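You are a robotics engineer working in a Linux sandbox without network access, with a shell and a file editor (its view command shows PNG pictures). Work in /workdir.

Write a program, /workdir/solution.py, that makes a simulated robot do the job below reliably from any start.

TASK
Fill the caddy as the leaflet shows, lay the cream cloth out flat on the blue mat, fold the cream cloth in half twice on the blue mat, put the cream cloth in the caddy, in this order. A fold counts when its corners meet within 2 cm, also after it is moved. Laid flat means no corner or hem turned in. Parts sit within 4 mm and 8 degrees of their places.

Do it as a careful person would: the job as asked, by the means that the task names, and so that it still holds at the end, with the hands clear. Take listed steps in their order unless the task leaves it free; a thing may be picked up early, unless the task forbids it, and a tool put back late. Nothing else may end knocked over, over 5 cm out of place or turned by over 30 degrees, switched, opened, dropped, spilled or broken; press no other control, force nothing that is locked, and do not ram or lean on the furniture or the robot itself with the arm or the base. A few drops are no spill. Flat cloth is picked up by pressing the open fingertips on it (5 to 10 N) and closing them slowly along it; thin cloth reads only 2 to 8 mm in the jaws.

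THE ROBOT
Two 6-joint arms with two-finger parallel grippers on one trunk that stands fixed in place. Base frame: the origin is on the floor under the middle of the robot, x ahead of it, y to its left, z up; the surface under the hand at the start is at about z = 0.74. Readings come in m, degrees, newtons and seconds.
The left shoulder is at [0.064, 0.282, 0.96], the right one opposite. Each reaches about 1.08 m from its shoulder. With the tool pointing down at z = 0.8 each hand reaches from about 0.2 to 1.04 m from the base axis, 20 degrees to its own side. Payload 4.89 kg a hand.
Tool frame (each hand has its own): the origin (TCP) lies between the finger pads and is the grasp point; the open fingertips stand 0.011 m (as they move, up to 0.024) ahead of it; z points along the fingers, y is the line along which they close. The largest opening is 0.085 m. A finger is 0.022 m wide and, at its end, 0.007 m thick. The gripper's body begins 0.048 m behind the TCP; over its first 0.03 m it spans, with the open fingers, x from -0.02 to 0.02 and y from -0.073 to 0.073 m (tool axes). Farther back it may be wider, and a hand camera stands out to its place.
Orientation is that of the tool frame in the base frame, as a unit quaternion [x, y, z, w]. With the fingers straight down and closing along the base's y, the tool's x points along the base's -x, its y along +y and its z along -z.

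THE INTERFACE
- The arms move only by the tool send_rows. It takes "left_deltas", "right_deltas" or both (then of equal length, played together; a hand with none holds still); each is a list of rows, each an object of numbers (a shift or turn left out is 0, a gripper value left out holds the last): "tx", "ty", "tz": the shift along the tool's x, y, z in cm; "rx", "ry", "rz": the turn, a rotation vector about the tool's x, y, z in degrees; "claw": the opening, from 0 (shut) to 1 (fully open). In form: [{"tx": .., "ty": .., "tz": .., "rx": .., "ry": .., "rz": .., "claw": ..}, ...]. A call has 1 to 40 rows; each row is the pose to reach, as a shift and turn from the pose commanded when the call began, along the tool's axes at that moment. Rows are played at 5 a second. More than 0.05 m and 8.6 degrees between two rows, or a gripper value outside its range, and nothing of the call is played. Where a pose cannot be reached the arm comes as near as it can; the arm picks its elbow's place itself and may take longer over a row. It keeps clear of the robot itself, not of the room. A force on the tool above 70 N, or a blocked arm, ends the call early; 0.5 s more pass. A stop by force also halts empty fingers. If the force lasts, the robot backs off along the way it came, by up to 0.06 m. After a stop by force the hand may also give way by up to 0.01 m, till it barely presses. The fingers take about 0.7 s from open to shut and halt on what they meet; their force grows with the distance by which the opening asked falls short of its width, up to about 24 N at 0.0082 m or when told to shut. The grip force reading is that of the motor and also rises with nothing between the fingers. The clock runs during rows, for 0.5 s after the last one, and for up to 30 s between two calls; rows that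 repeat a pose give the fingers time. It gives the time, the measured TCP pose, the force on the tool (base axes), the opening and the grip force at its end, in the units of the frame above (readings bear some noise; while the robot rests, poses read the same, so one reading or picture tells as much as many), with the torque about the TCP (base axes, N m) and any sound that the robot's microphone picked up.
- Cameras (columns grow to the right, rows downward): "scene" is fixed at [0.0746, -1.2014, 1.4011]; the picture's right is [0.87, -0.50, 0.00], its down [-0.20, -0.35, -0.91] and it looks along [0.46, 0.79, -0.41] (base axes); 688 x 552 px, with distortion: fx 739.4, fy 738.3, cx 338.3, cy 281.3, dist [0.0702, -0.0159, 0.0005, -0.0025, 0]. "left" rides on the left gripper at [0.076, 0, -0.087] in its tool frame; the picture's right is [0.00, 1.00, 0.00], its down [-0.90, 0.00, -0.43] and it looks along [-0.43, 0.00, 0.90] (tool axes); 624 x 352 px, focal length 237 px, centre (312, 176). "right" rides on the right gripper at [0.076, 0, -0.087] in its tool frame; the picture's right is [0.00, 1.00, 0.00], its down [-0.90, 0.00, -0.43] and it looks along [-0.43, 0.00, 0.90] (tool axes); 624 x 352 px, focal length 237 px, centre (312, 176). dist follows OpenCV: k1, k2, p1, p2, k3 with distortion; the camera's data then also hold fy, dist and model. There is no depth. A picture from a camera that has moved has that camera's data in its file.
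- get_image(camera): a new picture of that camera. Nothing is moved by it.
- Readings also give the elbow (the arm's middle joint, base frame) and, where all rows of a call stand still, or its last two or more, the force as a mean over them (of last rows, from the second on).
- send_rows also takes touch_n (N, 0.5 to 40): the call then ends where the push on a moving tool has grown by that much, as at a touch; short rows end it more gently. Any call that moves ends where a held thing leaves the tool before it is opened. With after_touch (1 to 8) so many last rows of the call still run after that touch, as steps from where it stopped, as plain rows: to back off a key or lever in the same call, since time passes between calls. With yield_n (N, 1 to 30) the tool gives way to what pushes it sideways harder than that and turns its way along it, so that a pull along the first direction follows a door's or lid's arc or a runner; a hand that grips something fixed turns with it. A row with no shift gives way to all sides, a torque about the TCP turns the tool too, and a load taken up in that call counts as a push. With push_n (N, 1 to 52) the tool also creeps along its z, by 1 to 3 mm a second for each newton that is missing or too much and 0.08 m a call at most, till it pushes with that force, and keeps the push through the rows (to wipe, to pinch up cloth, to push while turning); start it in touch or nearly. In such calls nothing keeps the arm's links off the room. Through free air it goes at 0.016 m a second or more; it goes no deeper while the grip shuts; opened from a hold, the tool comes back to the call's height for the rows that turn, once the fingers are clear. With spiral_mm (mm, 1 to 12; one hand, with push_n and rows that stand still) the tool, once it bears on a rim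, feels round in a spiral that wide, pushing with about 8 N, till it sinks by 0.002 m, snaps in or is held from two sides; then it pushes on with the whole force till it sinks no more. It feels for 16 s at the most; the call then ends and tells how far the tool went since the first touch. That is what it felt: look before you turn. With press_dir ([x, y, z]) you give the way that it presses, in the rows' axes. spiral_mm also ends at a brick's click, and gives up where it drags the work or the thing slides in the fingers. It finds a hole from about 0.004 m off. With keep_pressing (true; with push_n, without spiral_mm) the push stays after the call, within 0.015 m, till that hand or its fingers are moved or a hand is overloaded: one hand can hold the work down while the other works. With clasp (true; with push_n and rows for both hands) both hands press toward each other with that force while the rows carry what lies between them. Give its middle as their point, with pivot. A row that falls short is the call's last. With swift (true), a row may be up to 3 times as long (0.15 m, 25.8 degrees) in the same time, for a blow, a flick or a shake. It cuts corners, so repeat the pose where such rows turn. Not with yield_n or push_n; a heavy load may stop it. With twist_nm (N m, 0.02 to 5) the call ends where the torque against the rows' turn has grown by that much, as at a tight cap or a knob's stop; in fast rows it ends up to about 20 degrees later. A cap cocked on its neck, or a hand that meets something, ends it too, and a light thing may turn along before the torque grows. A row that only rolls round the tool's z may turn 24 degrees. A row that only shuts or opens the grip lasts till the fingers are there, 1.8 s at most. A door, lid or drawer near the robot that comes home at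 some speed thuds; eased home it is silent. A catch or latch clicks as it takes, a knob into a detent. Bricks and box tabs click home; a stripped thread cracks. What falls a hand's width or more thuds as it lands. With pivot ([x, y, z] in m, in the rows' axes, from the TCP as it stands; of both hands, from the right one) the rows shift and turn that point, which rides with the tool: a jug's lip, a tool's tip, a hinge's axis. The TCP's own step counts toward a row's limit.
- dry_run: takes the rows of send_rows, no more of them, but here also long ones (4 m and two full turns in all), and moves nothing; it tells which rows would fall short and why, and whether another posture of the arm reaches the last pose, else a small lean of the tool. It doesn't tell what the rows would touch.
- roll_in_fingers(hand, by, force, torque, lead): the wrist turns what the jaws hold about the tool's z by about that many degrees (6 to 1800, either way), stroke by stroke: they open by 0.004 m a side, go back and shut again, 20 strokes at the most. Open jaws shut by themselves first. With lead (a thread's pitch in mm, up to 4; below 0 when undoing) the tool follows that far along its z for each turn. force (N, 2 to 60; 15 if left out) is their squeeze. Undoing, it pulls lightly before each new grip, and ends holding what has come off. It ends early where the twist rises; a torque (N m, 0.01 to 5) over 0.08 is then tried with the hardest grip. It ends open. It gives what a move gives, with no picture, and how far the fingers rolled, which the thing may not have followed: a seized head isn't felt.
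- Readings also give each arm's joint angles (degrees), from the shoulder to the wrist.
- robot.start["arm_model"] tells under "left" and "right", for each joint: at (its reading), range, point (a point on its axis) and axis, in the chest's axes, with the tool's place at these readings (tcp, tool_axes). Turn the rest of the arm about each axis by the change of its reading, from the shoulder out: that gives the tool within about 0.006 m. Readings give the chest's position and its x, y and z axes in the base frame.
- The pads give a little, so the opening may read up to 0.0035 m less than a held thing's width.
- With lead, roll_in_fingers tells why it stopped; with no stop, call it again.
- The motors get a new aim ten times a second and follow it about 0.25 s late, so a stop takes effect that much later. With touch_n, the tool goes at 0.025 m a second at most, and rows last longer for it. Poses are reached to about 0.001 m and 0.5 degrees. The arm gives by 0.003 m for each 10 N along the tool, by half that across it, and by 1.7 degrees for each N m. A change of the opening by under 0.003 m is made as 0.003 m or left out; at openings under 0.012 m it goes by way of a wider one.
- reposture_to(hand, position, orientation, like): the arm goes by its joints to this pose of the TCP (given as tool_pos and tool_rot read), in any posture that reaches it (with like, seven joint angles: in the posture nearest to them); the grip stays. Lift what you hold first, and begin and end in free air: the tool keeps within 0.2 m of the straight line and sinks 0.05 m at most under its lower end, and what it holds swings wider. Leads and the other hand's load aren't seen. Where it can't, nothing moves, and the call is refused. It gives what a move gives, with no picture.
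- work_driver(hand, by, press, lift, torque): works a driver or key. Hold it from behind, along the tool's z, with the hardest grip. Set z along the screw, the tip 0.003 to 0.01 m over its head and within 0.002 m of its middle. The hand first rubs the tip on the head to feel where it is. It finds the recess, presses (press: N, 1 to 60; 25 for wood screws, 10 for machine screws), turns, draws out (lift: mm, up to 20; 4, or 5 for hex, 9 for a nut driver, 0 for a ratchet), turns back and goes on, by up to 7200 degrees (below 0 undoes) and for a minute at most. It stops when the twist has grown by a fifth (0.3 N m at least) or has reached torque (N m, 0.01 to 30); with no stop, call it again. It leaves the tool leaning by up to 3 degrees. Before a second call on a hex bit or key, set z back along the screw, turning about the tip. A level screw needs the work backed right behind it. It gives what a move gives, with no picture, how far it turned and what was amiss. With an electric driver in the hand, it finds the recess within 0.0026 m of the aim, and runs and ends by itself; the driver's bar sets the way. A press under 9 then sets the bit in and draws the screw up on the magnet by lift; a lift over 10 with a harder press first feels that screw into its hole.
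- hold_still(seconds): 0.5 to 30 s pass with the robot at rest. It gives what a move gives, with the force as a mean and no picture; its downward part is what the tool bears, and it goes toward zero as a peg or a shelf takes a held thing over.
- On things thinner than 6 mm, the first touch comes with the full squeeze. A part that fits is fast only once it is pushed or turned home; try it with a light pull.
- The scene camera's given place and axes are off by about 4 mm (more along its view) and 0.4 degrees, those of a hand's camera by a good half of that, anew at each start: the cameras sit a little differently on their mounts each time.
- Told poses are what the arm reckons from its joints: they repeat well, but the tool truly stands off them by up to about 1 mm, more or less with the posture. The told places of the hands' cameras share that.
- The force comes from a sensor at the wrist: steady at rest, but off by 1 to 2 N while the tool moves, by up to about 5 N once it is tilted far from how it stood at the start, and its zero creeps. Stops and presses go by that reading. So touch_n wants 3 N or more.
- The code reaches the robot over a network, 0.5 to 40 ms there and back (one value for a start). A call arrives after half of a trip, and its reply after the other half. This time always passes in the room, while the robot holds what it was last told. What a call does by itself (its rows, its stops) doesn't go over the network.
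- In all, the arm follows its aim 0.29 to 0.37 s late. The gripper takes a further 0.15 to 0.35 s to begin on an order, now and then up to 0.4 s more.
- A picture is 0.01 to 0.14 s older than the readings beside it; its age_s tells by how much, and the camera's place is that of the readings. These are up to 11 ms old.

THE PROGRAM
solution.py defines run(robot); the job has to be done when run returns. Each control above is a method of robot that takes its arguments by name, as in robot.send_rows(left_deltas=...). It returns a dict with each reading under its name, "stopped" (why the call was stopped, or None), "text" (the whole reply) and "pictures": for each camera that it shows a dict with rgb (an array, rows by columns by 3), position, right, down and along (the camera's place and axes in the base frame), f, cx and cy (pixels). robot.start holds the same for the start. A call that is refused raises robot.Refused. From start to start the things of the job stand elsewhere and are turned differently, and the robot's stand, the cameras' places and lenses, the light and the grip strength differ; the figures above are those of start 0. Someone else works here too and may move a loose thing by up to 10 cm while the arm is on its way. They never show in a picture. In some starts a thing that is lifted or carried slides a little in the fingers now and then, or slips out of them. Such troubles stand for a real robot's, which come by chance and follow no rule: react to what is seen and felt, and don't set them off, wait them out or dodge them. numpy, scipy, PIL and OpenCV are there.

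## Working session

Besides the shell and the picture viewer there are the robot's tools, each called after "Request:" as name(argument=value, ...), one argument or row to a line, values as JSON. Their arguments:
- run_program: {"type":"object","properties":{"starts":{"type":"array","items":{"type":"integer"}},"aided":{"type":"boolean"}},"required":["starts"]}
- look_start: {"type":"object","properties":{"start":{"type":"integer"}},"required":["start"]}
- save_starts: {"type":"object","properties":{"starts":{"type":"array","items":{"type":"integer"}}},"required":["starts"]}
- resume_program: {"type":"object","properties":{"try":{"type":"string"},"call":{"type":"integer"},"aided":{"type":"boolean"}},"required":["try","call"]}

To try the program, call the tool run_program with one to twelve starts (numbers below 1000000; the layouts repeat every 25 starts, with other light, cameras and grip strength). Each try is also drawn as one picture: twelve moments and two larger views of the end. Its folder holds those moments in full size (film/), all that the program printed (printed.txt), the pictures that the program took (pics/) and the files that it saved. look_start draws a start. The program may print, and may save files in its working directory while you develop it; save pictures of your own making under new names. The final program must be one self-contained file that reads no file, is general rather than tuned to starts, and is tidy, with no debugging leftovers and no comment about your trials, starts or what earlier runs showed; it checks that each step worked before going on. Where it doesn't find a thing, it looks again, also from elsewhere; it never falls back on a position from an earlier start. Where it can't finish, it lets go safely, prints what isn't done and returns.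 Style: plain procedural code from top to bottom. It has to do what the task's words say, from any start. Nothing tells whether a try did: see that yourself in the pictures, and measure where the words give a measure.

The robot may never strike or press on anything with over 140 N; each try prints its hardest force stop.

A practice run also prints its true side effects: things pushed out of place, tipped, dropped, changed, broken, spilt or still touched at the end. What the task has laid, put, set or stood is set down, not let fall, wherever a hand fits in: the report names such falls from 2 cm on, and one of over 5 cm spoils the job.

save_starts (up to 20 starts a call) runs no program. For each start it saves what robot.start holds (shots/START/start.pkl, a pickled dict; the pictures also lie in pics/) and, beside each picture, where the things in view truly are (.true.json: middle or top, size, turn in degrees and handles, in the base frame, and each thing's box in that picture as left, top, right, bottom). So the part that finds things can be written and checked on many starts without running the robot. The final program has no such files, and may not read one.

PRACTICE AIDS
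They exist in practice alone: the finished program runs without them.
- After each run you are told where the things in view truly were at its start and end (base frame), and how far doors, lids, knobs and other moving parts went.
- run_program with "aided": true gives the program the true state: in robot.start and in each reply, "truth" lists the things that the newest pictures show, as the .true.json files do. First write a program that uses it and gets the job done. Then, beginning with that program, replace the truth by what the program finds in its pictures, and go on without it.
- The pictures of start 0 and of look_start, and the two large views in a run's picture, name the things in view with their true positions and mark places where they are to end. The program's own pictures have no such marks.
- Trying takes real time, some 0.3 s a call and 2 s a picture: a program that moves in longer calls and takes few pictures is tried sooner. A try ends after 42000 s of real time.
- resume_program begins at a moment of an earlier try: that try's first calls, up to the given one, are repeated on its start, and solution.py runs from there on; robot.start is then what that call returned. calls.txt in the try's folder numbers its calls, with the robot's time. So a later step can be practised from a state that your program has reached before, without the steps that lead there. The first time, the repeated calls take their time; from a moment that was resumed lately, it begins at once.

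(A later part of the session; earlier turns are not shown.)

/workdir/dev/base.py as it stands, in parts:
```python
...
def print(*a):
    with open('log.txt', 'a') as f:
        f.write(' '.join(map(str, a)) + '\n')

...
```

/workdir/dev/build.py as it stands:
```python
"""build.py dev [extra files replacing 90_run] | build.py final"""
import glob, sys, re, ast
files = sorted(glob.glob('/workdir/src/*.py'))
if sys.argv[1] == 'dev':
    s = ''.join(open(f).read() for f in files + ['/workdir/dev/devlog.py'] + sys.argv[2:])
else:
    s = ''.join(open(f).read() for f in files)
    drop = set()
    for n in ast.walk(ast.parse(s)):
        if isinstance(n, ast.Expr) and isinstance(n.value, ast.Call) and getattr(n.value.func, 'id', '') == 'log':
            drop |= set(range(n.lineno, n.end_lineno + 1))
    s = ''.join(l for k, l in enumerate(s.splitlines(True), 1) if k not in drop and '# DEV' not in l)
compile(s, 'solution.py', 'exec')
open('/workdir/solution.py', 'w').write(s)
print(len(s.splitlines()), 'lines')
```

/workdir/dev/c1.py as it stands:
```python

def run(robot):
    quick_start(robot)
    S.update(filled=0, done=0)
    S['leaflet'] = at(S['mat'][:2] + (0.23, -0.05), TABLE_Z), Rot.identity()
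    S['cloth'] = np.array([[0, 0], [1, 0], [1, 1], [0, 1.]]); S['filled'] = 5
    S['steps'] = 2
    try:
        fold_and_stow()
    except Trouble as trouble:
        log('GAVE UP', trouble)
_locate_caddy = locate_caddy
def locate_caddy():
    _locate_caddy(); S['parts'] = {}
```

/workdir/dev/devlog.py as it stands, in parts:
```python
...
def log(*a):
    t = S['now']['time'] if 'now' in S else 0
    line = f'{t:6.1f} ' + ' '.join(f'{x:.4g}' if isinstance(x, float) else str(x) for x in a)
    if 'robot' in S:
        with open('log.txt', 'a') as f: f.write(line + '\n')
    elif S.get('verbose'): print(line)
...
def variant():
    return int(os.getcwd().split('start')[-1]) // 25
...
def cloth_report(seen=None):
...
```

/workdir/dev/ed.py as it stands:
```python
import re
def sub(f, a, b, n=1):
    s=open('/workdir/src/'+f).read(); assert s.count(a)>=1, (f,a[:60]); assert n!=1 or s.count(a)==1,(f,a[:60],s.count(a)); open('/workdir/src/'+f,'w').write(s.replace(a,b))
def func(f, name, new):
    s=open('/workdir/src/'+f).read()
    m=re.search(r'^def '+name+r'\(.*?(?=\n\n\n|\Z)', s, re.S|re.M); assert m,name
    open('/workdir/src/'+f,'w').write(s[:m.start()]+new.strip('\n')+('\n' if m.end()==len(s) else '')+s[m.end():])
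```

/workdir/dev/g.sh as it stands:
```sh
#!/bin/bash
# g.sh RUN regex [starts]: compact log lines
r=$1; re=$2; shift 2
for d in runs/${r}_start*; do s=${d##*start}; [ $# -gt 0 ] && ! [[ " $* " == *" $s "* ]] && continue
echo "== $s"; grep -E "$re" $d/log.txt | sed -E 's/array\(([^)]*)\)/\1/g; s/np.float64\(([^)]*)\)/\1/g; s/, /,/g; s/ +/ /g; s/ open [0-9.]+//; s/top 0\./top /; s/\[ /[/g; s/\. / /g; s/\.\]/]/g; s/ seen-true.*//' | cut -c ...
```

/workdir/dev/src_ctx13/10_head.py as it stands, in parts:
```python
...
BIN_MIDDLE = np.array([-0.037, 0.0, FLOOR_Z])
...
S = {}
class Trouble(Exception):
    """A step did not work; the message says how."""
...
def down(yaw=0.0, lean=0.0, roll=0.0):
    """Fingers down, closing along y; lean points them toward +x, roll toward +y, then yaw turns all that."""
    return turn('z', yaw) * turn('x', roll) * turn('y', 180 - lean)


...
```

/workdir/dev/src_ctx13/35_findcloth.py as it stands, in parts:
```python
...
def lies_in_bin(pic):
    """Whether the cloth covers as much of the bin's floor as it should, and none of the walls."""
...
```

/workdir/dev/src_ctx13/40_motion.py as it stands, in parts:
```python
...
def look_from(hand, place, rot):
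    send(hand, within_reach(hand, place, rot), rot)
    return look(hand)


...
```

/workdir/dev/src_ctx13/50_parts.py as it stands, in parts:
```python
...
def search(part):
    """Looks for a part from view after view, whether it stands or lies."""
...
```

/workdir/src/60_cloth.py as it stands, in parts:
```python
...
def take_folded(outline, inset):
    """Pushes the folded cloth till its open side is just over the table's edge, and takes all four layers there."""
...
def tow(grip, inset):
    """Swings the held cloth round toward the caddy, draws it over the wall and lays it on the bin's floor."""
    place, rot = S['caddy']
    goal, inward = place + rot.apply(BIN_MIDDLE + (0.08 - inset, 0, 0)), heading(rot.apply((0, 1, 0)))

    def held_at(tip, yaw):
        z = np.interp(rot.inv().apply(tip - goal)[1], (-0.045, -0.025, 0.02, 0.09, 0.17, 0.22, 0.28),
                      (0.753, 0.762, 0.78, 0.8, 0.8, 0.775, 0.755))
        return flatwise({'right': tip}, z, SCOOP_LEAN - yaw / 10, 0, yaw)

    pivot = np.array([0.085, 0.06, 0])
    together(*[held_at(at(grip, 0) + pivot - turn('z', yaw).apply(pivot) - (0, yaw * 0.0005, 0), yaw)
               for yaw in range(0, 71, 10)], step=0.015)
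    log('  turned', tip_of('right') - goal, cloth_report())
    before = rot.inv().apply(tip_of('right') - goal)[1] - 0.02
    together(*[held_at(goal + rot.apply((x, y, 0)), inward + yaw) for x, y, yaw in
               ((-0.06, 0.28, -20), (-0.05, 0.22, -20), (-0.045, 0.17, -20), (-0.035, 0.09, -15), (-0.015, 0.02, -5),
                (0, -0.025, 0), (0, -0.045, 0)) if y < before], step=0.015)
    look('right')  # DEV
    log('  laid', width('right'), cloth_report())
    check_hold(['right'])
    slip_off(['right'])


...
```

```bash
cd /workdir && python3 - <<'EOF'
import re
s=open('src/60_cloth.py').read()
s=re.sub(r'\n{4,}','\n\n\n',s)
open('src/60_cloth.py','w').write(s)
EOF
python3 dev/build.py dev dev/c1.py && python3 -m pyflakes solution.py | head
```

```text
1623 lines
python3.13: No module named pyflakes
```

Request:
run_program(
  starts=[1,20,4,22,17,2,3,9,19,18,27,45],
  aided=true,
)

```text
start 1: the program ran to its end; ended at 202 s after 102 calls; force stops 0; side effects: none; picture: runs/075_start1/film.png
truly, at the start (base frame, m): blue starch bottle middle [0.764, 0.367, 0.803], turned 92.0 degrees; yellow stain stick middle [0.902, 0.242, 0.786], turned 147.0 degrees; round clothes brush middle [0.96, 0.225, 0.793], turned -110.0 degrees; green lint roll middle [0.907, 0.462, 0.79], turned 139.0 degrees; orange stopper middle [0.849, 0.361, 0.752], turned -87.0 degrees; cream cloth middle [0.571, 0.369, 0.739], its own corners [[0.441, 0.545, 0.711], [0.441, 0.204, 0.714], [0.708, 0.199, 0.746], [0.704, 0.54, 0.741]], 99% lying open; blue mat top [0.675, -0.005, 0.744], turned -90.0 degrees; caddy top [0.623, -0.375, 0.744], turned -90.0 degrees; caddy middle [0.66, -0.375, 0.772], turned -90.0 degrees
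truly, at the end (base frame, m): blue starch bottle middle [0.764, 0.367, 0.803], turned 92.0 degrees; yellow stain stick middle [0.902, 0.242, 0.786], turned 147.0 degrees; round clothes brush middle [0.96, 0.225, 0.793], turned -110.0 degrees; green lint roll middle [0.907, 0.462, 0.79], turned 139.0 degrees; orange stopper middle [0.849, 0.361, 0.752], turned -87.0 degrees; cream cloth middle [0.626, -0.372, 0.751], its own corners [[0.695, -0.456, 0.748], [0.692, -0.448, 0.749], [0.699, -0.444, 0.746], [0.694, -0.452, 0.747]], 25% lying open; blue mat top [0.675, -0.005, 0.744], turned -90.0 degrees; caddy top [0.623, -0.375, 0.744], turned -90.0 degrees; caddy middle [0.66, -0.375, 0.772], turned -90.0 degrees

start 20: the program ran to its end; ended at 192 s after 96 calls; force stops 0; side effects: none; picture: runs/075_start20/film.png
truly, at the start (base frame, m): blue starch bottle middle [0.93, 0.282, 0.803], turned 66.0 degrees; yellow stain stick middle [0.836, 0.348, 0.786], turned -12.0 degrees; round clothes brush middle [1.017, 0.3, 0.793], turned 179.0 degrees; green lint roll middle [0.861, 0.459, 0.79], turned 57.0 degrees; orange stopper middle [0.775, 0.333, 0.752], turned 77.0 degrees; cream cloth middle [0.623, 0.387, 0.74], its own corners [[0.493, 0.566, 0.716], [0.491, 0.226, 0.713], [0.757, 0.215, 0.745], [0.761, 0.555, 0.741]], 100% lying open; blue mat top [0.725, 0.045, 0.744], turned -90.0 degrees; caddy top [0.673, -0.325, 0.744], turned -90.0 degrees; caddy middle [0.71, -0.325, 0.772], turned -90.0 degrees
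truly, at the end (base frame, m): blue starch bottle middle [0.93, 0.282, 0.803], turned 66.0 degrees; round clothes brush middle [1.017, 0.3, 0.793], turned 179.0 degrees; orange stopper middle [0.775, 0.333, 0.752], turned 77.0 degrees; cream cloth middle [0.677, -0.315, 0.75], its own corners [[0.745, -0.401, 0.747], [0.742, -0.392, 0.753], [0.748, -0.392, 0.746], [0.733, -0.406, 0.746]], 26% lying open; blue mat top [0.725, 0.045, 0.744], turned -90.0 degrees; caddy top [0.673, -0.325, 0.744], turned -90.0 degrees; caddy middle [0.71, -0.325, 0.772], turned -90.0 degrees

start 4: the program ran to its end; ended at 206 s after 103 calls; force stops 0; side effects: none; picture: runs/075_start4/film.png
truly, at the start (base frame, m): blue starch bottle middle [0.716, 0.271, 0.803], turned 68.0 degrees; yellow stain stick middle [0.926, 0.381, 0.786], turned 6.0 degrees; round clothes brush middle [0.797, 0.227, 0.793], turned 91.0 degrees; green lint roll middle [0.858, 0.297, 0.79], turned -24.0 degrees; orange stopper middle [0.736, 0.377, 0.752], turned -155.0 degrees; cream cloth middle [0.567, 0.287, 0.739], its own corners [[0.445, 0.455, 0.701], [0.443, 0.12, 0.715], [0.709, 0.124, 0.745], [0.696, 0.456, 0.741]], 94% lying open; blue mat top [0.675, -0.055, 0.744], turned -90.0 degrees; caddy top [0.623, -0.425, 0.744], turned -90.0 degrees; caddy middle [0.66, -0.425, 0.772], turned -90.0 degrees
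truly, at the end (base frame, m): blue starch bottle middle [0.716, 0.271, 0.803], turned 68.0 degrees; yellow stain stick middle [0.926, 0.381, 0.786], turned 6.0 degrees; round clothes brush middle [0.797, 0.227, 0.793], turned 91.0 degrees; green lint roll middle [0.858, 0.297, 0.79], turned -24.0 degrees; orange stopper middle [0.736, 0.377, 0.752], turned -155.0 degrees; cream cloth middle [0.628, -0.419, 0.749], its own corners [[0.696, -0.504, 0.746], [0.693, -0.498, 0.749], [0.698, -0.495, 0.746], [0.695, -0.495, 0.747]], 26% lying open; blue mat top [0.675, -0.055, 0.744], turned -90.0 degrees; caddy top [0.623, -0.425, 0.744], turned -90.0 degrees; caddy middle [0.66, -0.425, 0.772], turned -90.0 degrees

start 22: the program ran to its end; ended at 205 s after 101 calls; force stops 0; side effects: none; picture: runs/075_start22/film.png
truly, at the start (base frame, m): blue starch bottle middle [0.719, 0.116, 0.803], turned -119.0 degrees; yellow stain stick middle [0.725, 0.19, 0.786], turned -103.0 degrees; round clothes brush middle [0.732, 0.266, 0.793], turned 7.0 degrees; green lint roll middle [0.911, 0.003, 0.79], turned 108.0 degrees; orange stopper middle [0.818, 0.143, 0.752], turned -146.0 degrees; cream cloth middle [0.53, 0.192, 0.74], its own corners [[0.394, 0.366, 0.717], [0.391, 0.026, 0.73], [0.669, 0.022, 0.745], [0.664, 0.364, 0.741]], 100% lying open; blue mat top [0.625, -0.155, 0.744], turned -90.0 degrees; caddy top [0.573, -0.525, 0.744], turned -90.0 degrees; caddy middle [0.61, -0.525, 0.772], turned -90.0 degrees
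truly, at the end (base frame, m): blue starch bottle middle [0.719, 0.116, 0.803], turned -119.0 degrees; yellow stain stick middle [0.725, 0.19, 0.786], turned -103.0 degrees; round clothes brush middle [0.732, 0.266, 0.793], turned 7.0 degrees; green lint roll middle [0.911, 0.003, 0.79], turned 108.0 degrees; orange stopper middle [0.818, 0.143, 0.752], turned -146.0 degrees; cream cloth middle [0.578, -0.518, 0.751], its own corners [[0.649, -0.602, 0.747], [0.646, -0.595, 0.749], [0.649, -0.596, 0.746], [0.643, -0.597, 0.746]], 24% lying open; blue mat top [0.625, -0.155, 0.744], turned -90.0 degrees; caddy top [0.573, -0.525, 0.744], turned -90.0 degrees; caddy middle [0.61, -0.525, 0.772], turned -90.0 degrees; leaflet middle [0.933, -0.306, 0.873], turned -102.0 degrees

start 17: the program ran to its end; ended at 217 s after 103 calls; force stops 0; side effects: none; picture: runs/075_start17/film.png
truly, at the start (base frame, m): blue starch bottle middle [0.802, 0.309, 0.803], turned -172.0 degrees; yellow stain stick middle [0.894, 0.201, 0.786], turned -50.0 degrees; round clothes brush middle [0.726, 0.41, 0.793], turned 76.0 degrees; green lint roll middle [0.984, 0.277, 0.79], turned -79.0 degrees; orange stopper middle [0.809, 0.492, 0.752], turned 43.0 degrees; cream cloth middle [0.567, 0.41, 0.739], its own corners [[0.444, 0.597, 0.721], [0.445, 0.26, 0.693], [0.688, 0.229, 0.745], [0.715, 0.568, 0.741]], 96% lying open; blue mat top [0.675, 0.045, 0.744], turned -90.0 degrees; caddy top [0.623, -0.325, 0.744], turned -90.0 degrees; caddy middle [0.66, -0.325, 0.772], turned -90.0 degrees
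truly, at the end (base frame, m): blue starch bottle middle [0.802, 0.309, 0.803], turned -172.0 degrees; yellow stain stick middle [0.894, 0.201, 0.786], turned -50.0 degrees; round clothes brush middle [0.726, 0.41, 0.793], turned 76.0 degrees; green lint roll middle [0.984, 0.277, 0.79], turned -79.0 degrees; orange stopper middle [0.809, 0.492, 0.752], turned 43.0 degrees; cream cloth middle [0.627, -0.314, 0.749], its own corners [[0.697, -0.399, 0.746], [0.695, -0.391, 0.748], [0.702, -0.382, 0.746], [0.687, -0.395, 0.746]], 26% lying open; blue mat top [0.675, 0.045, 0.744], turned -90.0 degrees; caddy top [0.623, -0.325, 0.744], turned -90.0 degrees; caddy middle [0.66, -0.325, 0.772], turned -90.0 degrees

start 2: the program ran to its end; ended at 149 s after 80 calls; force stops 0; side effects: none; picture: runs/075_start2/film.png
truly, at the start (base frame, m): blue starch bottle middle [0.777, 0.313, 0.803], turned -34.0 degrees; yellow stain stick middle [0.881, 0.375, 0.786], turned 103.0 degrees; round clothes brush middle [0.865, 0.235, 0.793], turned -140.0 degrees; green lint roll middle [1.036, 0.256, 0.79], turned 7.0 degrees; orange stopper middle [0.704, 0.453, 0.752], turned 163.0 degrees; cream cloth middle [0.638, 0.274, 0.752], its own corners [[0.55, 0.393, 0.743], [0.557, 0.166, 0.741], [0.689, 0.156, 0.741], [0.715, 0.388, 0.741]], 41% lying open; blue mat top [0.725, -0.055, 0.744], turned -90.0 degrees; caddy top [0.673, -0.425, 0.744], turned -90.0 degrees; caddy middle [0.71, -0.425, 0.772], turned -90.0 degrees
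truly, at the end (base frame, m): blue starch bottle middle [0.81, 0.317, 0.803], turned -43.0 degrees; yellow stain stick middle [0.881, 0.375, 0.786], turned 103.0 degrees; round clothes brush middle [0.865, 0.235, 0.793], turned -140.0 degrees; green lint roll middle [1.036, 0.256, 0.79], turned 7.0 degrees; orange stopper middle [0.72, 0.491, 0.752], turned -139.0 degrees; cream cloth middle [0.655, -0.172, 0.756], its own corners [[0.641, -0.036, 0.747], [0.584, -0.209, 0.745], [0.818, -0.236, 0.745], [0.622, -0.238, 0.757]], 32% lying open; blue mat top [0.725, -0.055, 0.744], turned -90.0 degrees; caddy top [0.673, -0.425, 0.744], turned -90.0 degrees; caddy middle [0.71, -0.425, 0.772], turned -90.0 degrees
Trying again: the left hand fell short of its goal

start 3: the program ran to its end; ended at 203 s after 110 calls; force stops 0; side effects: none; picture: runs/075_start3/film.png
truly, at the start (base frame, m): blue starch bottle middle [0.954, 0.144, 0.803], turned -94.0 degrees; yellow stain stick middle [0.859, 0.247, 0.786], turned 133.0 degrees; round clothes brush middle [0.648, 0.442, 0.793], turned -176.0 degrees; green lint roll middle [0.838, 0.319, 0.79], turned -29.0 degrees; orange stopper middle [0.938, 0.276, 0.752], turned 30.0 degrees; cream cloth middle [0.638, 0.274, 0.752], its own corners [[0.55, 0.393, 0.743], [0.557, 0.166, 0.741], [0.689, 0.156, 0.741], [0.715, 0.388, 0.741]], 41% lying open; blue mat top [0.725, -0.055, 0.744], turned -90.0 degrees; caddy top [0.673, -0.425, 0.744], turned -90.0 degrees; caddy middle [0.71, -0.425, 0.772], turned -90.0 degrees
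truly, at the end (base frame, m): blue starch bottle middle [0.954, 0.144, 0.803], turned -94.0 degrees; yellow stain stick middle [0.859, 0.247, 0.786], turned 133.0 degrees; round clothes brush middle [0.648, 0.442, 0.793], turned -176.0 degrees; green lint roll middle [0.838, 0.319, 0.79], turned -29.0 degrees; orange stopper middle [0.938, 0.276, 0.752], turned 30.0 degrees; cream cloth middle [0.62, -0.011, 0.748], its own corners [[0.553, -0.091, 0.746], [0.555, -0.085, 0.752], [0.554, -0.092, 0.745], [0.547, -0.086, 0.745]], 28% lying open; blue mat top [0.725, -0.055, 0.744], turned -90.0 degrees; caddy top [0.673, -0.425, 0.744], turned -90.0 degrees; caddy middle [0.71, -0.425, 0.772], turned -90.0 degrees

start 9: the program ran to its end; ended at 205 s after 102 calls; force stops 0; side effects: none; picture: runs/075_start9/film.png
truly, at the start (base frame, m): blue starch bottle middle [0.924, 0.105, 0.803], turned -161.0 degrees; yellow stain stick middle [0.784, 0.079, 0.786], turned 73.0 degrees; round clothes brush middle [0.828, 0.219, 0.793], turned -81.0 degrees; green lint roll middle [0.817, 0.144, 0.79], turned 40.0 degrees; orange stopper middle [0.915, 0.241, 0.752], turned -5.0 degrees; cream cloth middle [0.639, 0.214, 0.74], its own corners [[0.511, 0.404, 0.741], [0.489, 0.065, 0.719], [0.758, 0.03, 0.745], [0.791, 0.369, 0.741]], 100% lying open; blue mat top [0.725, -0.155, 0.744], turned -90.0 degrees; caddy top [0.673, -0.525, 0.744], turned -90.0 degrees
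truly, at the end (base frame, m): blue starch bottle middle [0.924, 0.105, 0.803], turned -161.0 degrees; yellow stain stick middle [0.784, 0.079, 0.786], turned 71.0 degrees; round clothes brush middle [0.828, 0.219, 0.793], turned -81.0 degrees; green lint roll middle [0.817, 0.144, 0.79], turned 40.0 degrees; orange stopper middle [0.915, 0.241, 0.752], turned -5.0 degrees; cream cloth middle [0.677, -0.519, 0.751], its own corners [[0.744, -0.605, 0.747], [0.74, -0.599, 0.749], [0.747, -0.598, 0.746], [0.741, -0.598, 0.747]], 25% lying open; blue mat top [0.725, -0.155, 0.744], turned -90.0 degrees; caddy top [0.673, -0.525, 0.744], turned -90.0 degrees; caddy middle [0.71, -0.525, 0.772], turned -90.0 degrees

start 19: the program ran to its end; ended at 218 s after 101 calls; force stops 0; side effects: none; picture: runs/075_start19/film.png
truly, at the start (base frame, m): blue starch bottle middle [0.736, 0.338, 0.803], turned -90.0 degrees; yellow stain stick middle [0.876, 0.411, 0.786], turned -161.0 degrees; round clothes brush middle [0.854, 0.477, 0.793], turned -178.0 degrees; green lint roll middle [0.921, 0.26, 0.79], turned 116.0 degrees; orange stopper middle [0.846, 0.32, 0.752], turned -107.0 degrees; cream cloth middle [0.581, 0.38, 0.74], its own corners [[0.441, 0.552, 0.717], [0.444, 0.213, 0.737], [0.723, 0.219, 0.741], [0.71, 0.551, 0.741]], 100% lying open; blue mat top [0.675, -0.005, 0.744], turned -90.0 degrees; caddy top [0.623, -0.375, 0.744], turned -90.0 degrees; caddy middle [0.66, -0.375, 0.772], turned -90.0 degrees
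truly, at the end (base frame, m): blue starch bottle middle [0.736, 0.338, 0.803], turned -90.0 degrees; yellow stain stick middle [0.876, 0.411, 0.786], turned -161.0 degrees; round clothes brush middle [0.854, 0.477, 0.793], turned -178.0 degrees; green lint roll middle [0.921, 0.26, 0.79], turned 116.0 degrees; orange stopper middle [0.846, 0.32, 0.752], turned -107.0 degrees; cream cloth middle [0.626, -0.371, 0.751], its own corners [[0.694, -0.461, 0.746], [0.693, -0.448, 0.748], [0.7, -0.439, 0.747], [0.695, -0.446, 0.746]], 25% lying open; blue mat top [0.675, -0.005, 0.744], turned -90.0 degrees; caddy top [0.623, -0.375, 0.744], turned -90.0 degrees; caddy middle [0.66, -0.375, 0.772], turned -90.0 degrees

start 18: the program ran to its end; ended at 209 s after 102 calls; force stops 0; side effects: none; picture: runs/075_start18/film.png
truly, at the start (base frame, m): blue starch bottle middle [0.941, 0.138, 0.803], turned 56.0 degrees; yellow stain stick middle [0.891, 0.354, 0.786], turned -137.0 degrees; round clothes brush middle [0.9, 0.267, 0.793], turned 124.0 degrees; green lint roll middle [0.96, 0.354, 0.79], turned 3.0 degrees; orange stopper middle [0.848, 0.174, 0.752], turned -172.0 degrees; cream cloth middle [0.667, 0.247, 0.739], its own corners [[0.544, 0.43, 0.715], [0.547, 0.09, 0.698], [0.795, 0.07, 0.745], [0.809, 0.411, 0.741]], 96% lying open; blue mat top [0.775, -0.105, 0.744], turned -90.0 degrees; caddy top [0.723, -0.475, 0.744], turned -90.0 degrees
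truly, at the end (base frame, m): blue starch bottle middle [0.941, 0.138, 0.803], turned 56.0 degrees; yellow stain stick middle [0.891, 0.354, 0.786], turned -137.0 degrees; round clothes brush middle [0.9, 0.267, 0.793], turned 124.0 degrees; green lint roll middle [0.96, 0.354, 0.79], turned 3.0 degrees; orange stopper middle [0.848, 0.174, 0.752], turned -172.0 degrees; cream cloth middle [0.725, -0.468, 0.751], its own corners [[0.794, -0.551, 0.747], [0.795, -0.54, 0.749], [0.8, -0.54, 0.746], [0.795, -0.545, 0.747]], 25% lying open; blue mat top [0.775, -0.105, 0.744], turned -90.0 degrees; caddy top [0.723, -0.475, 0.744], turned -90.0 degrees; caddy middle [0.76, -0.475, 0.772], turned -90.0 degrees

start 27: the program ran to its end; ended at 211 s after 106 calls; force stops 0; side effects: none; picture: runs/075_start27/film.png
truly, at the start (base frame, m): blue starch bottle middle [0.777, 0.313, 0.803], turned -34.0 degrees; yellow stain stick middle [0.881, 0.375, 0.786], turned 103.0 degrees; round clothes brush middle [0.865, 0.235, 0.793], turned -140.0 degrees; green lint roll middle [1.036, 0.256, 0.79], turned 7.0 degrees; orange stopper middle [0.704, 0.453, 0.752], turned 163.0 degrees; cream cloth middle [0.638, 0.274, 0.752], its own corners [[0.55, 0.393, 0.743], [0.557, 0.166, 0.741], [0.689, 0.156, 0.741], [0.715, 0.388, 0.741]], 41% lying open; blue mat top [0.725, -0.055, 0.744], turned -90.0 degrees; caddy top [0.673, -0.425, 0.744], turned -90.0 degrees
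truly, at the end (base frame, m): blue starch bottle middle [0.807, 0.316, 0.803], turned -46.0 degrees; yellow stain stick middle [0.881, 0.375, 0.786], turned 103.0 degrees; round clothes brush middle [0.865, 0.235, 0.793], turned -140.0 degrees; green lint roll middle [1.036, 0.256, 0.79], turned 7.0 degrees; orange stopper middle [0.722, 0.499, 0.752], turned -131.0 degrees; cream cloth middle [0.677, -0.415, 0.75], its own corners [[0.739, -0.505, 0.746], [0.739, -0.501, 0.747], [0.751, -0.481, 0.746], [0.747, -0.482, 0.75]], 26% lying open; blue mat top [0.725, -0.055, 0.744], turned -90.0 degrees; caddy top [0.673, -0.425, 0.744], turned -90.0 degrees; caddy middle [0.71, -0.425, 0.772], turned -90.0 degrees

start 45: the program ran to its end; ended at 204 s after 102 calls; force stops 0; side effects: none; picture: runs/075_start45/film.png
truly, at the start (base frame, m): blue starch bottle middle [0.93, 0.282, 0.803], turned 66.0 degrees; yellow stain stick middle [0.836, 0.348, 0.786], turned -12.0 degrees; round clothes brush middle [1.017, 0.3, 0.793], turned 179.0 degrees; green lint roll middle [0.861, 0.459, 0.79], turned 57.0 degrees; orange stopper middle [0.775, 0.333, 0.752], turned 77.0 degrees; cream cloth middle [0.623, 0.387, 0.74], its own corners [[0.493, 0.566, 0.716], [0.491, 0.226, 0.713], [0.757, 0.215, 0.745], [0.761, 0.555, 0.741]], 100% lying open; blue mat top [0.725, 0.045, 0.744], turned -90.0 degrees; caddy top [0.673, -0.325, 0.744], turned -90.0 degrees
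truly, at the end (base frame, m): blue starch bottle middle [0.93, 0.282, 0.803], turned 66.0 degrees; yellow stain stick middle [0.836, 0.348, 0.786], turned -12.0 degrees; round clothes brush middle [1.017, 0.3, 0.793], turned 179.0 degrees; green lint roll middle [0.861, 0.459, 0.79], turned 57.0 degrees; orange stopper middle [0.775, 0.333, 0.752], turned 77.0 degrees; cream cloth middle [0.678, -0.315, 0.75], its own corners [[0.745, -0.407, 0.746], [0.743, -0.397, 0.747], [0.752, -0.377, 0.746], [0.745, -0.393, 0.746]], 25% lying open; blue mat top [0.725, 0.045, 0.744], turned -90.0 degrees; caddy top [0.673, -0.325, 0.744], turned -90.0 degrees; caddy middle [0.71, -0.325, 0.772], turned -90.0 degrees
```

```bash
cd /workdir && cat > dev/sum.py <<'EOF'
import sys,glob,re
r=sys.argv[1]
for d in sorted(glob.glob(f'/workdir/runs/{r}_start*'), key=lambda d:int(d.split('start')[-1])):
    out=[]
    for l in open(d+'/log.txt'):
        if 'STEP' in l: out.append('|'+l.split()[-1][:6])
        elif 'TROUBLE' in l: out.append('!'+l.split('TROUBLE')[1].split('[')[0].strip()[:40])
        elif 'GAVE' in l: out.append('GAVEUP')
        elif 'SETTLED' in l: out.append('~')
        elif 'SPREAD' in l: out.append(l.split()[1][:2]+re.search(r'SPREAD (\d+)',l).group(1))
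        elif ' cloth ' in l and 'sides' in l: out.append('/'.join(re.search(r'sides (\d+) (\d+) (\d+) (\d+)',l).groups())+' t'+re.search(r'top 0.(\d+)',l).group(1)[1:])
        elif ' cloth ' in l and 'B-T' in l: out.append(re.sub(r'[ .]+',' ',l.split('B-T')[1].split('seen')[0].replace('near','').replace('far','')).strip().replace('[ ','[').replace(' ]',']'))
    print(d.split('start')[-1]+':',' '.join(out))
EOF
python3 dev/sum.py 075
```

```text
1: 269/341/265/341 t47 |lay_fl 237/334/238/340 t74 279/339/281/341 t48 |first_ [-5 -3 -9] [-6 1] |second en81 pl27 cl13 |stow pu12 ov12 pu9 ov9 sc11 tu17 la14 EN13
2: |lay_fl 226/306/273/323 t67 176/327/229/339 t63 274/334/238/326 t66 |lay_fl ~ 234/225/200/174 t95 !the left hand fell short of its goal GAVEUP
3: |lay_fl 272/325/232/303 t66 234/331/242/335 t72 275/332/279/335 t52 |lay_fl 235/331/242/335 t72 278/334/279/336 t51 |first_ [-3 -4 -10] [-3 1] |second en81 pl27 cl11 |stow
4: 268/332/254/335 t53 |lay_fl 239/333/236/337 t73 280/336/280/340 t49 |first_ [-5 -3 -10] [-7 1] |second en86 pl26 cl11 |stow pu8 ov8 pu8 ov8 sc11 tu17 la12 EN9
9: 273/341/282/340 t46 |lay_fl 244/334/224/342 t72 278/339/276/342 t53 |first_ [-4 -3 -7] [-6 2] |second ~ en84 pl26 cl8 |stow pu7 ov7 pu9 ov8 sc14 tu21 la16 EN8
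17: 250/340/273/338 t46 |lay_fl 246/331/238/341 t75 278/339/281/341 t51 |first_ [-5 -3 -6] [-4 5] |second ~ en83 pl29 cl15 |stow pu16 ov16 pu15 ov15 sc18 tu20 la19 EN20
18: 253/341/267/340 t45 |lay_fl 237/334/238/341 t75 279/340/280/341 t49 |first_ [-5 -4 -7] [-7 3] |second en83 pl26 cl7 |stow pu7 ov8 pu8 ov8 sc9 tu22 la13 EN13
19: 279/332/270/340 t48 |lay_fl 241/333/238/339 t75 279/338/281/341 t48 |first_ [-5 -3 -8] [-7 1] |second en81 pl26 cl14 |stow pu11 ov12 pu10 ov10 sc19 tu23 la24 EN23
20: 268/340/269/340 t45 |lay_fl 236/334/240/342 t73 278/338/281/342 t49 |first_ [-7 -3 -7] [-6 1] |second en81 pl31 cl17 |stow pu16 ov16 sc20 tu19 la19 EN21
22: 278/342/271/340 t45 |lay_fl 240/333/238/341 t74 280/338/280/341 t49 |first_ [-7 -3 -7] [-9 0] |second en84 pl26 cl7 |stow pu7 ov7 pu8 ov8 sc10 tu20 la14 EN8
27: |lay_fl 242/305/272/325 t67 201/329/238/337 t7 274/334/278/335 t51 |first_ [-4 2 -11] [-5 3] |second en81 pl27 cl9 |stow pu19 ov19 sc28 tu27 la30 EN27
45: 268/340/269/340 t45 |lay_fl 232/335/240/341 t74 277/339/281/342 t49 |first_ [-6 -3 -9] [-7 0] |second ~ en82 pl27 cl15 |stow pu16 ov16 pu15 ov15 sc26 tu28 la34 EN31
```

```bash
cd /workdir && W=150 dev/g.sh 075 'SPREAD|scooped' 17 19 20 27 45 4 22 | grep -v -E 'pushed|end '
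```

```text
== 17
 133.3 scooped true [[-215,-124,20],[49,-124,1],[45,-119,1],[-216,-128,20]] top 765 B-T near [-1 -4 0] far [-4 5]
 147.6 placed at [-165,-114,11] [[9,1,10],[-8,-4,-10],[-11,8,-9],[9,-3,9]] top 776 SPREAD 29
 154.3 cloth 0.02397 at [-174,-114,4] [[3,0,4],[0,-4,-3],[-6,8,-2],[1,-5,0]] top 777 SPREAD 15
 173.5 overhang 0.01 at [-221,-107,-1] [[2,0,4],[3,-5,-2],[-5,9,-2],[-1,-4,-1]] top 777 SPREAD 16
 188.7 overhang 0.018 at [-229,-106,-3] [[2,1,4],[4,-5,-1],[-5,8,-1],[-1,-5,-1]] top 776 SPREAD 15
 201.5 scooped at [-217,-105,21] [[3,0,4],[-3,-3,-12],[0,8,2],[0,-4,5]] top 776 SPREAD 18
 205.3 turned [-0.0815 0.2224 0.0296] at [-68,-171,43] [[1,3,4],[1,-5,-12],[-7,4,4],[4,-1,5]] top 793 SPREAD 20
 210.6 laid 0.0028 at [21,-424,24] [[-1,1,3],[6,2,-12],[-7,-1,2],[4,-2,5]] top 778 SPREAD 19
 217.0 END at [20,-437,3] [[0,1,1],[7,10,-1],[-8,-3,-1],[2,-7,-1]] top 777 SPREAD 20
== 19
 131.4 scooped true [[-214,-75,18],[49,-73,1],[42,-72,1],[-215,-80,18]] top 765 B-T near [-1 -5 0] far [-7 1]
 147.1 placed at [-166,-61,11] [[9,4,9],[-9,-3,-9],[-8,2,-9],[8,-3,9]] top 77 SPREAD 26
 154.2 cloth 0.02371 at [-176,-61,6] [[3,3,9],[1,-3,-4],[-2,2,-4],[-1,-2,-2]] top 762 SPREAD 14
 173.6 overhang 0.004 at [-213,-68,1] [[1,2,8],[2,-2,-3],[-1,1,-3],[-3,-2,-3]] top 763 SPREAD 12
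 189.0 overhang 0.017 at [-226,-70,-1] [[1,2,6],[3,-2,-2],[0,1,-2],[-4,-1,-2]] top 762 SPREAD 10
 202.0 scooped at [-221,-66,25] [[1,1,3],[3,-3,-9],[2,1,-4],[-5,0,8]] top 777 SPREAD 19
 205.9 turned [-0.0822 0.2626 0.0157] at [-69,-134,34] [[1,3,5],[-4,-5,-12],[2,4,-3],[0,-2,10]] top 788 SPREAD 23
 211.8 laid 0.0027 at [24,-426,31] [[-3,2,5],[2,2,-12],[0,1,-4],[0,-4,11]] top 786 SPREAD 24
 218.2 END at [20,-444,3] [[-2,1,1],[5,10,0],[0,3,-1],[-1,-13,-1]] top 774 SPREAD 23
== 20
 124.2 scooped true [[-215,-141,20],[52,-138,1],[46,-137,1],[-216,-146,19]] top 764 B-T near [-1 -5 -1] far [-6 1]
 138.2 placed at [-160,-131,12] [[10,2,10],[-7,-6,-11],[-13,6,-10],[9,-3,10]] top 776 SPREAD 31
 145.1 cloth 0.02478 at [-167,-132,4] [[6,1,3],[0,-5,-3],[-9,7,-2],[3,-4,0]] top 772 SPREAD 17
 164.3 overhang 0.022 at [-228,-126,-3] [[5,1,5],[1,-4,-2],[-8,8,-2],[1,-4,1]] top 765 SPREAD 16
 177.0 scooped at [-221,-122,23] [[5,-1,2],[-4,-3,-11],[-3,7,6],[1,-5,3]] top 773 SPREAD 20
 180.8 turned [-0.081 0.2037 0.0386] at [-69,-192,57] [[1,5,1],[0,-6,-11],[-7,0,6],[4,0,3]] top 807 SPREAD 19
 185.8 laid 0.0033 at [19,-430,29] [[0,5,1],[4,-2,-10],[-6,-3,6],[4,-1,2]] top 779 SPREAD 19
 192.2 END at [17,-443,4] [[0,6,5],[6,6,-2],[-9,-8,-2],[3,-3,-1]] top 768 SPREAD 21
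== 22
 119.5 scooped true [[-214,19,19],[55,24,1],[46,24,1],[-215,15,19]] top 764 B-T near [-1 -4 0] far [-9 0]
 133.8 placed at [-172,28,11] [[8,2,9],[-9,-1,-10],[-5,3,-9],[7,-3,9]] top 777 SPREAD 26
 140.8 cloth 0.02339 at [-180,28,2] [[2,2,2],[-1,-2,-1],[1,4,0],[-2,-4,1]] top 778 SPREAD 7
 159.7 overhang 6.939e-17 at [-215,29,-2] [[1,1,2],[0,-2,-1],[1,3,0],[-2,-3,1]] top 774 SPREAD 7
 174.9 overhang 0.018 at [-231,29,-7] [[0,1,4],[1,-2,-3],[1,3,-1],[-2,-3,-2]] top 774 SPREAD 8
 187.7 scooped at [-219,30,23] [[3,2,3],[-3,-1,-5],[2,3,-2],[0,-4,3]] top 773 SPREAD 10
 191.5 turned [-0.0813 0.3612 0.0109] at [-67,-34,27] [[1,4,5],[-7,-9,-8],[0,4,-2],[5,0,3]] top 776 SPREAD 20
 198.8 laid 0.0032 at [25,-426,28] [[-3,3,4],[1,-4,-7],[-2,2,-1],[3,1,3]] top 776 SPREAD 14
 205.2 END at [22,-442,3] [[-1,2,2],[2,1,-1],[-4,0,-1],[2,-5,0]] top 773 SPREAD 8
== 27
 140.2 scooped true [[-213,-40,17],[49,-35,2],[45,-33,1],[-213,-41,17]] top 768 B-T near [0 -1 0] far [-4 2]
 154.6 placed at [-164,-18,10] [[9,2,9],[-10,-3,-9],[-9,0,-8],[10,2,8]] top 78 SPREAD 27
 161.7 cloth 0.02226 at [-174,-17,3] [[0,3,4],[1,-4,-2],[2,-1,-1],[-1,2,-2]] top 779 SPREAD 9
 181.3 overhang 0.019 at [-229,-11,-6] [[-6,4,2],[6,-7,3],[5,-3,4],[-3,5,-8]] top 779 SPREAD 19
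 194.2 scooped at [-221,-11,19] [[-4,4,12],[4,-5,-13],[8,-2,-9],[-7,4,11]] top 779 SPREAD 28
 198.0 turned [-0.0829 0.3152 0.0094] at [-75,-81,23] [[-1,-1,13],[-4,-5,-14],[8,9,-9],[-2,-4,12]] top 78 SPREAD 27
 204.7 laid 0.0029 at [20,-428,23] [[-4,-5,13],[5,5,-14],[2,8,-9],[-4,-8,12]] top 78 SPREAD 30
 211.1 END at [19,-437,3] [[-5,-9,0],[7,11,-1],[3,10,3],[-5,-13,-1]] top 778 SPREAD 27
== 4
 120.0 scooped true [[-214,-25,19],[50,-23,1],[43,-22,1],[-215,-30,19]] top 765 B-T near [-1 -5 0] far [-7 1]
 134.7 placed at [-173,-13,11] [[8,2,9],[-9,-1,-10],[-5,2,-8],[8,-2,9]] top 772 SPREAD 26
 141.9 cloth 0.02298 at [-181,-12,6] [[1,2,5],[-1,-2,-5],[1,1,-4],[-1,-2,2]] top 773 SPREAD 11
 160.9 overhang 0.002 at [-216,-10,0] [[-1,3,3],[1,-2,-3],[2,1,-2],[-3,-2,0]] top 775 SPREAD 8
 175.9 overhang 0.019 at [-232,-9,-3] [[-1,3,3],[2,-2,-3],[3,1,-2],[-3,-1,0]] top 775 SPREAD 8
 189.4 scooped at [-221,-8,23] [[-1,2,4],[0,-2,-6],[3,2,-3],[-3,-2,5]] top 775 SPREAD 11
 193.2 turned [-0.0821 0.3225 0.0102] at [-68,-74,27] [[0,2,6],[-2,-4,-9],[2,4,-3],[2,-1,7]] top 778 SPREAD 17
 200.1 laid 0.0031 at [22,-428,30] [[-3,0,5],[2,-1,-6],[-1,2,-4],[1,-2,6]] top 78 SPREAD 12
 206.4 END at [20,-443,3] [[-3,0,2],[2,3,-1],[-1,3,0],[0,-6,-1]] top 776 SPREAD 9
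== 45
 121.7 scooped true [[-214,-137,19],[51,-137,1],[44,-137,1],[-215,-142,19]] top 764 B-T near [-1 -5 0] far [-7 0]
 135.8 placed at [-167,-127,11] [[8,2,10],[-8,-3,-10],[-7,3,-9],[7,-3,10]] top 778 SPREAD 27
 142.6 cloth 0.02304 at [-178,-126,5] [[0,4,9],[2,-4,-4],[-1,2,-3],[-1,-3,-1]] top 779 SPREAD 15
 161.2 overhang 0.006 at [-217,-126,0] [[-3,5,8],[5,-4,-3],[2,2,-3],[-5,-2,-1]] top 775 SPREAD 16
 175.9 overhang 0.017 at [-228,-125,0] [[-2,4,6],[5,-5,-3],[2,1,-2],[-5,-1,-1]] top 775 SPREAD 15
 188.4 scooped at [-220,-122,22] [[0,3,8],[2,-4,-15],[3,1,-3],[-6,1,9]] top 775 SPREAD 26
 192.2 turned [-0.083 0.2026 0.0376] at [-69,-192,53] [[-4,2,8],[5,2,-16],[-1,2,-3],[-2,-5,10]] top 807 SPREAD 28
 197.3 laid 0.0028 at [22,-426,26] [[-4,-2,9],[5,7,-19],[0,1,-3],[0,-5,12]] top 782 SPREAD 34
 203.6 END at [21,-438,2] [[-3,-4,1],[6,17,0],[-1,1,0],[-1,-13,0]] top 771 SPREAD 31
```

```bash
cd /workdir && for s in 1 3 4 9 17 18 19 20 22 27 45; do echo -n "$s: "; grep -B1 -E '^ *[0-9.]+ +sides' runs/075_start$s/log.txt | grep -E 'sides \[|open' | sed -E 's/.*(open [0-9.]+).*/\1/; s/.*sides/ /' | awk '/open/{o=$0;next}{print o, $0}' | awk '$NF>0.8' | tail -n +1 | tr -s ' ' | tr '\n' ';'; echo; done
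cat > dev/c2.py <<'EOF'
_stow = stow
def stow(outline):
    inset = (0.02, 0.028)[variant() % 2]
    locate_caddy()
    tow(take_folded(outline, inset), inset)
    place, rot = S['caddy']
    pic = look_from('right', place + rot.apply(BIN_MIDDLE + (0.02, 0, 0.17)), down(0, -20))
    log('  END', cloth_report())
    if not lies_in_bin(pic):
        raise Trouble('the cloth is not in the bin')
EOF
python3 - <<'EOF'
exec(open('/workdir/dev/ed.py').read())
sub('60_cloth.py', "pivot = np.array([0.085, 0.06, 0])", "pivot = np.array([0.085, 0.1 - inset, 0])")
sub('../dev/c1.py', "S['steps'] = 2", "S['steps'] = 1")
EOF
python3 dev/build.py dev dev/c1.py dev/c2.py
```

```text
1:  [336. 242.0331 340.0235 238. ] 0.8622; [340. 279.5541 337.0015 280.6288] 0.9823;
3:  [333.006 276.0652 330.0545 280.1446] 0.9621; [334.5034 278.0881 332.5184 280.1446] 0.9708;
4:  [332. 243.5416 330.2968 229.5136] 0.8245; [338.0015 279.5541 334. 280.6608] 0.9752;
9:  [342. 243.9144 339.4647 275.6674] 0.9316; [339.0059 280.0286 335.5451 276.6017] 0.98;
17:  [340. 223.2935 340.9927 249.1586] 0.8504; [340.5004 279.0878 338.0133 281.6603] 0.9852;
18:  [338. 230.5559 340.2484 243.403 ] 0.8525; [338.5033 280.1143 337.0059 280.6608] 0.983;
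19:  [338. 256.5823 332.7349 244.002 ] 0.8913; [341. 279.0645 336.0015 280.216 ] 0.9849;
20:  [336. 241.168 337.0134 244.1311] 0.8651; [339.5004 279.0878 336.0015 280.6965] 0.9842;
22:  [337. 253.5242 340.0721 246.5005] 0.899; [341. 280.0875 337.5004 280.6965] 0.9887;
27:  [334.5631 275.2199 332.6657 279.3027] 0.9644;
45:  [337. 240.2082 339.0236 244.1311] 0.8672; [340.5004 278.0881 337.0059 280.6965] 0.9828;
1633 lines
```

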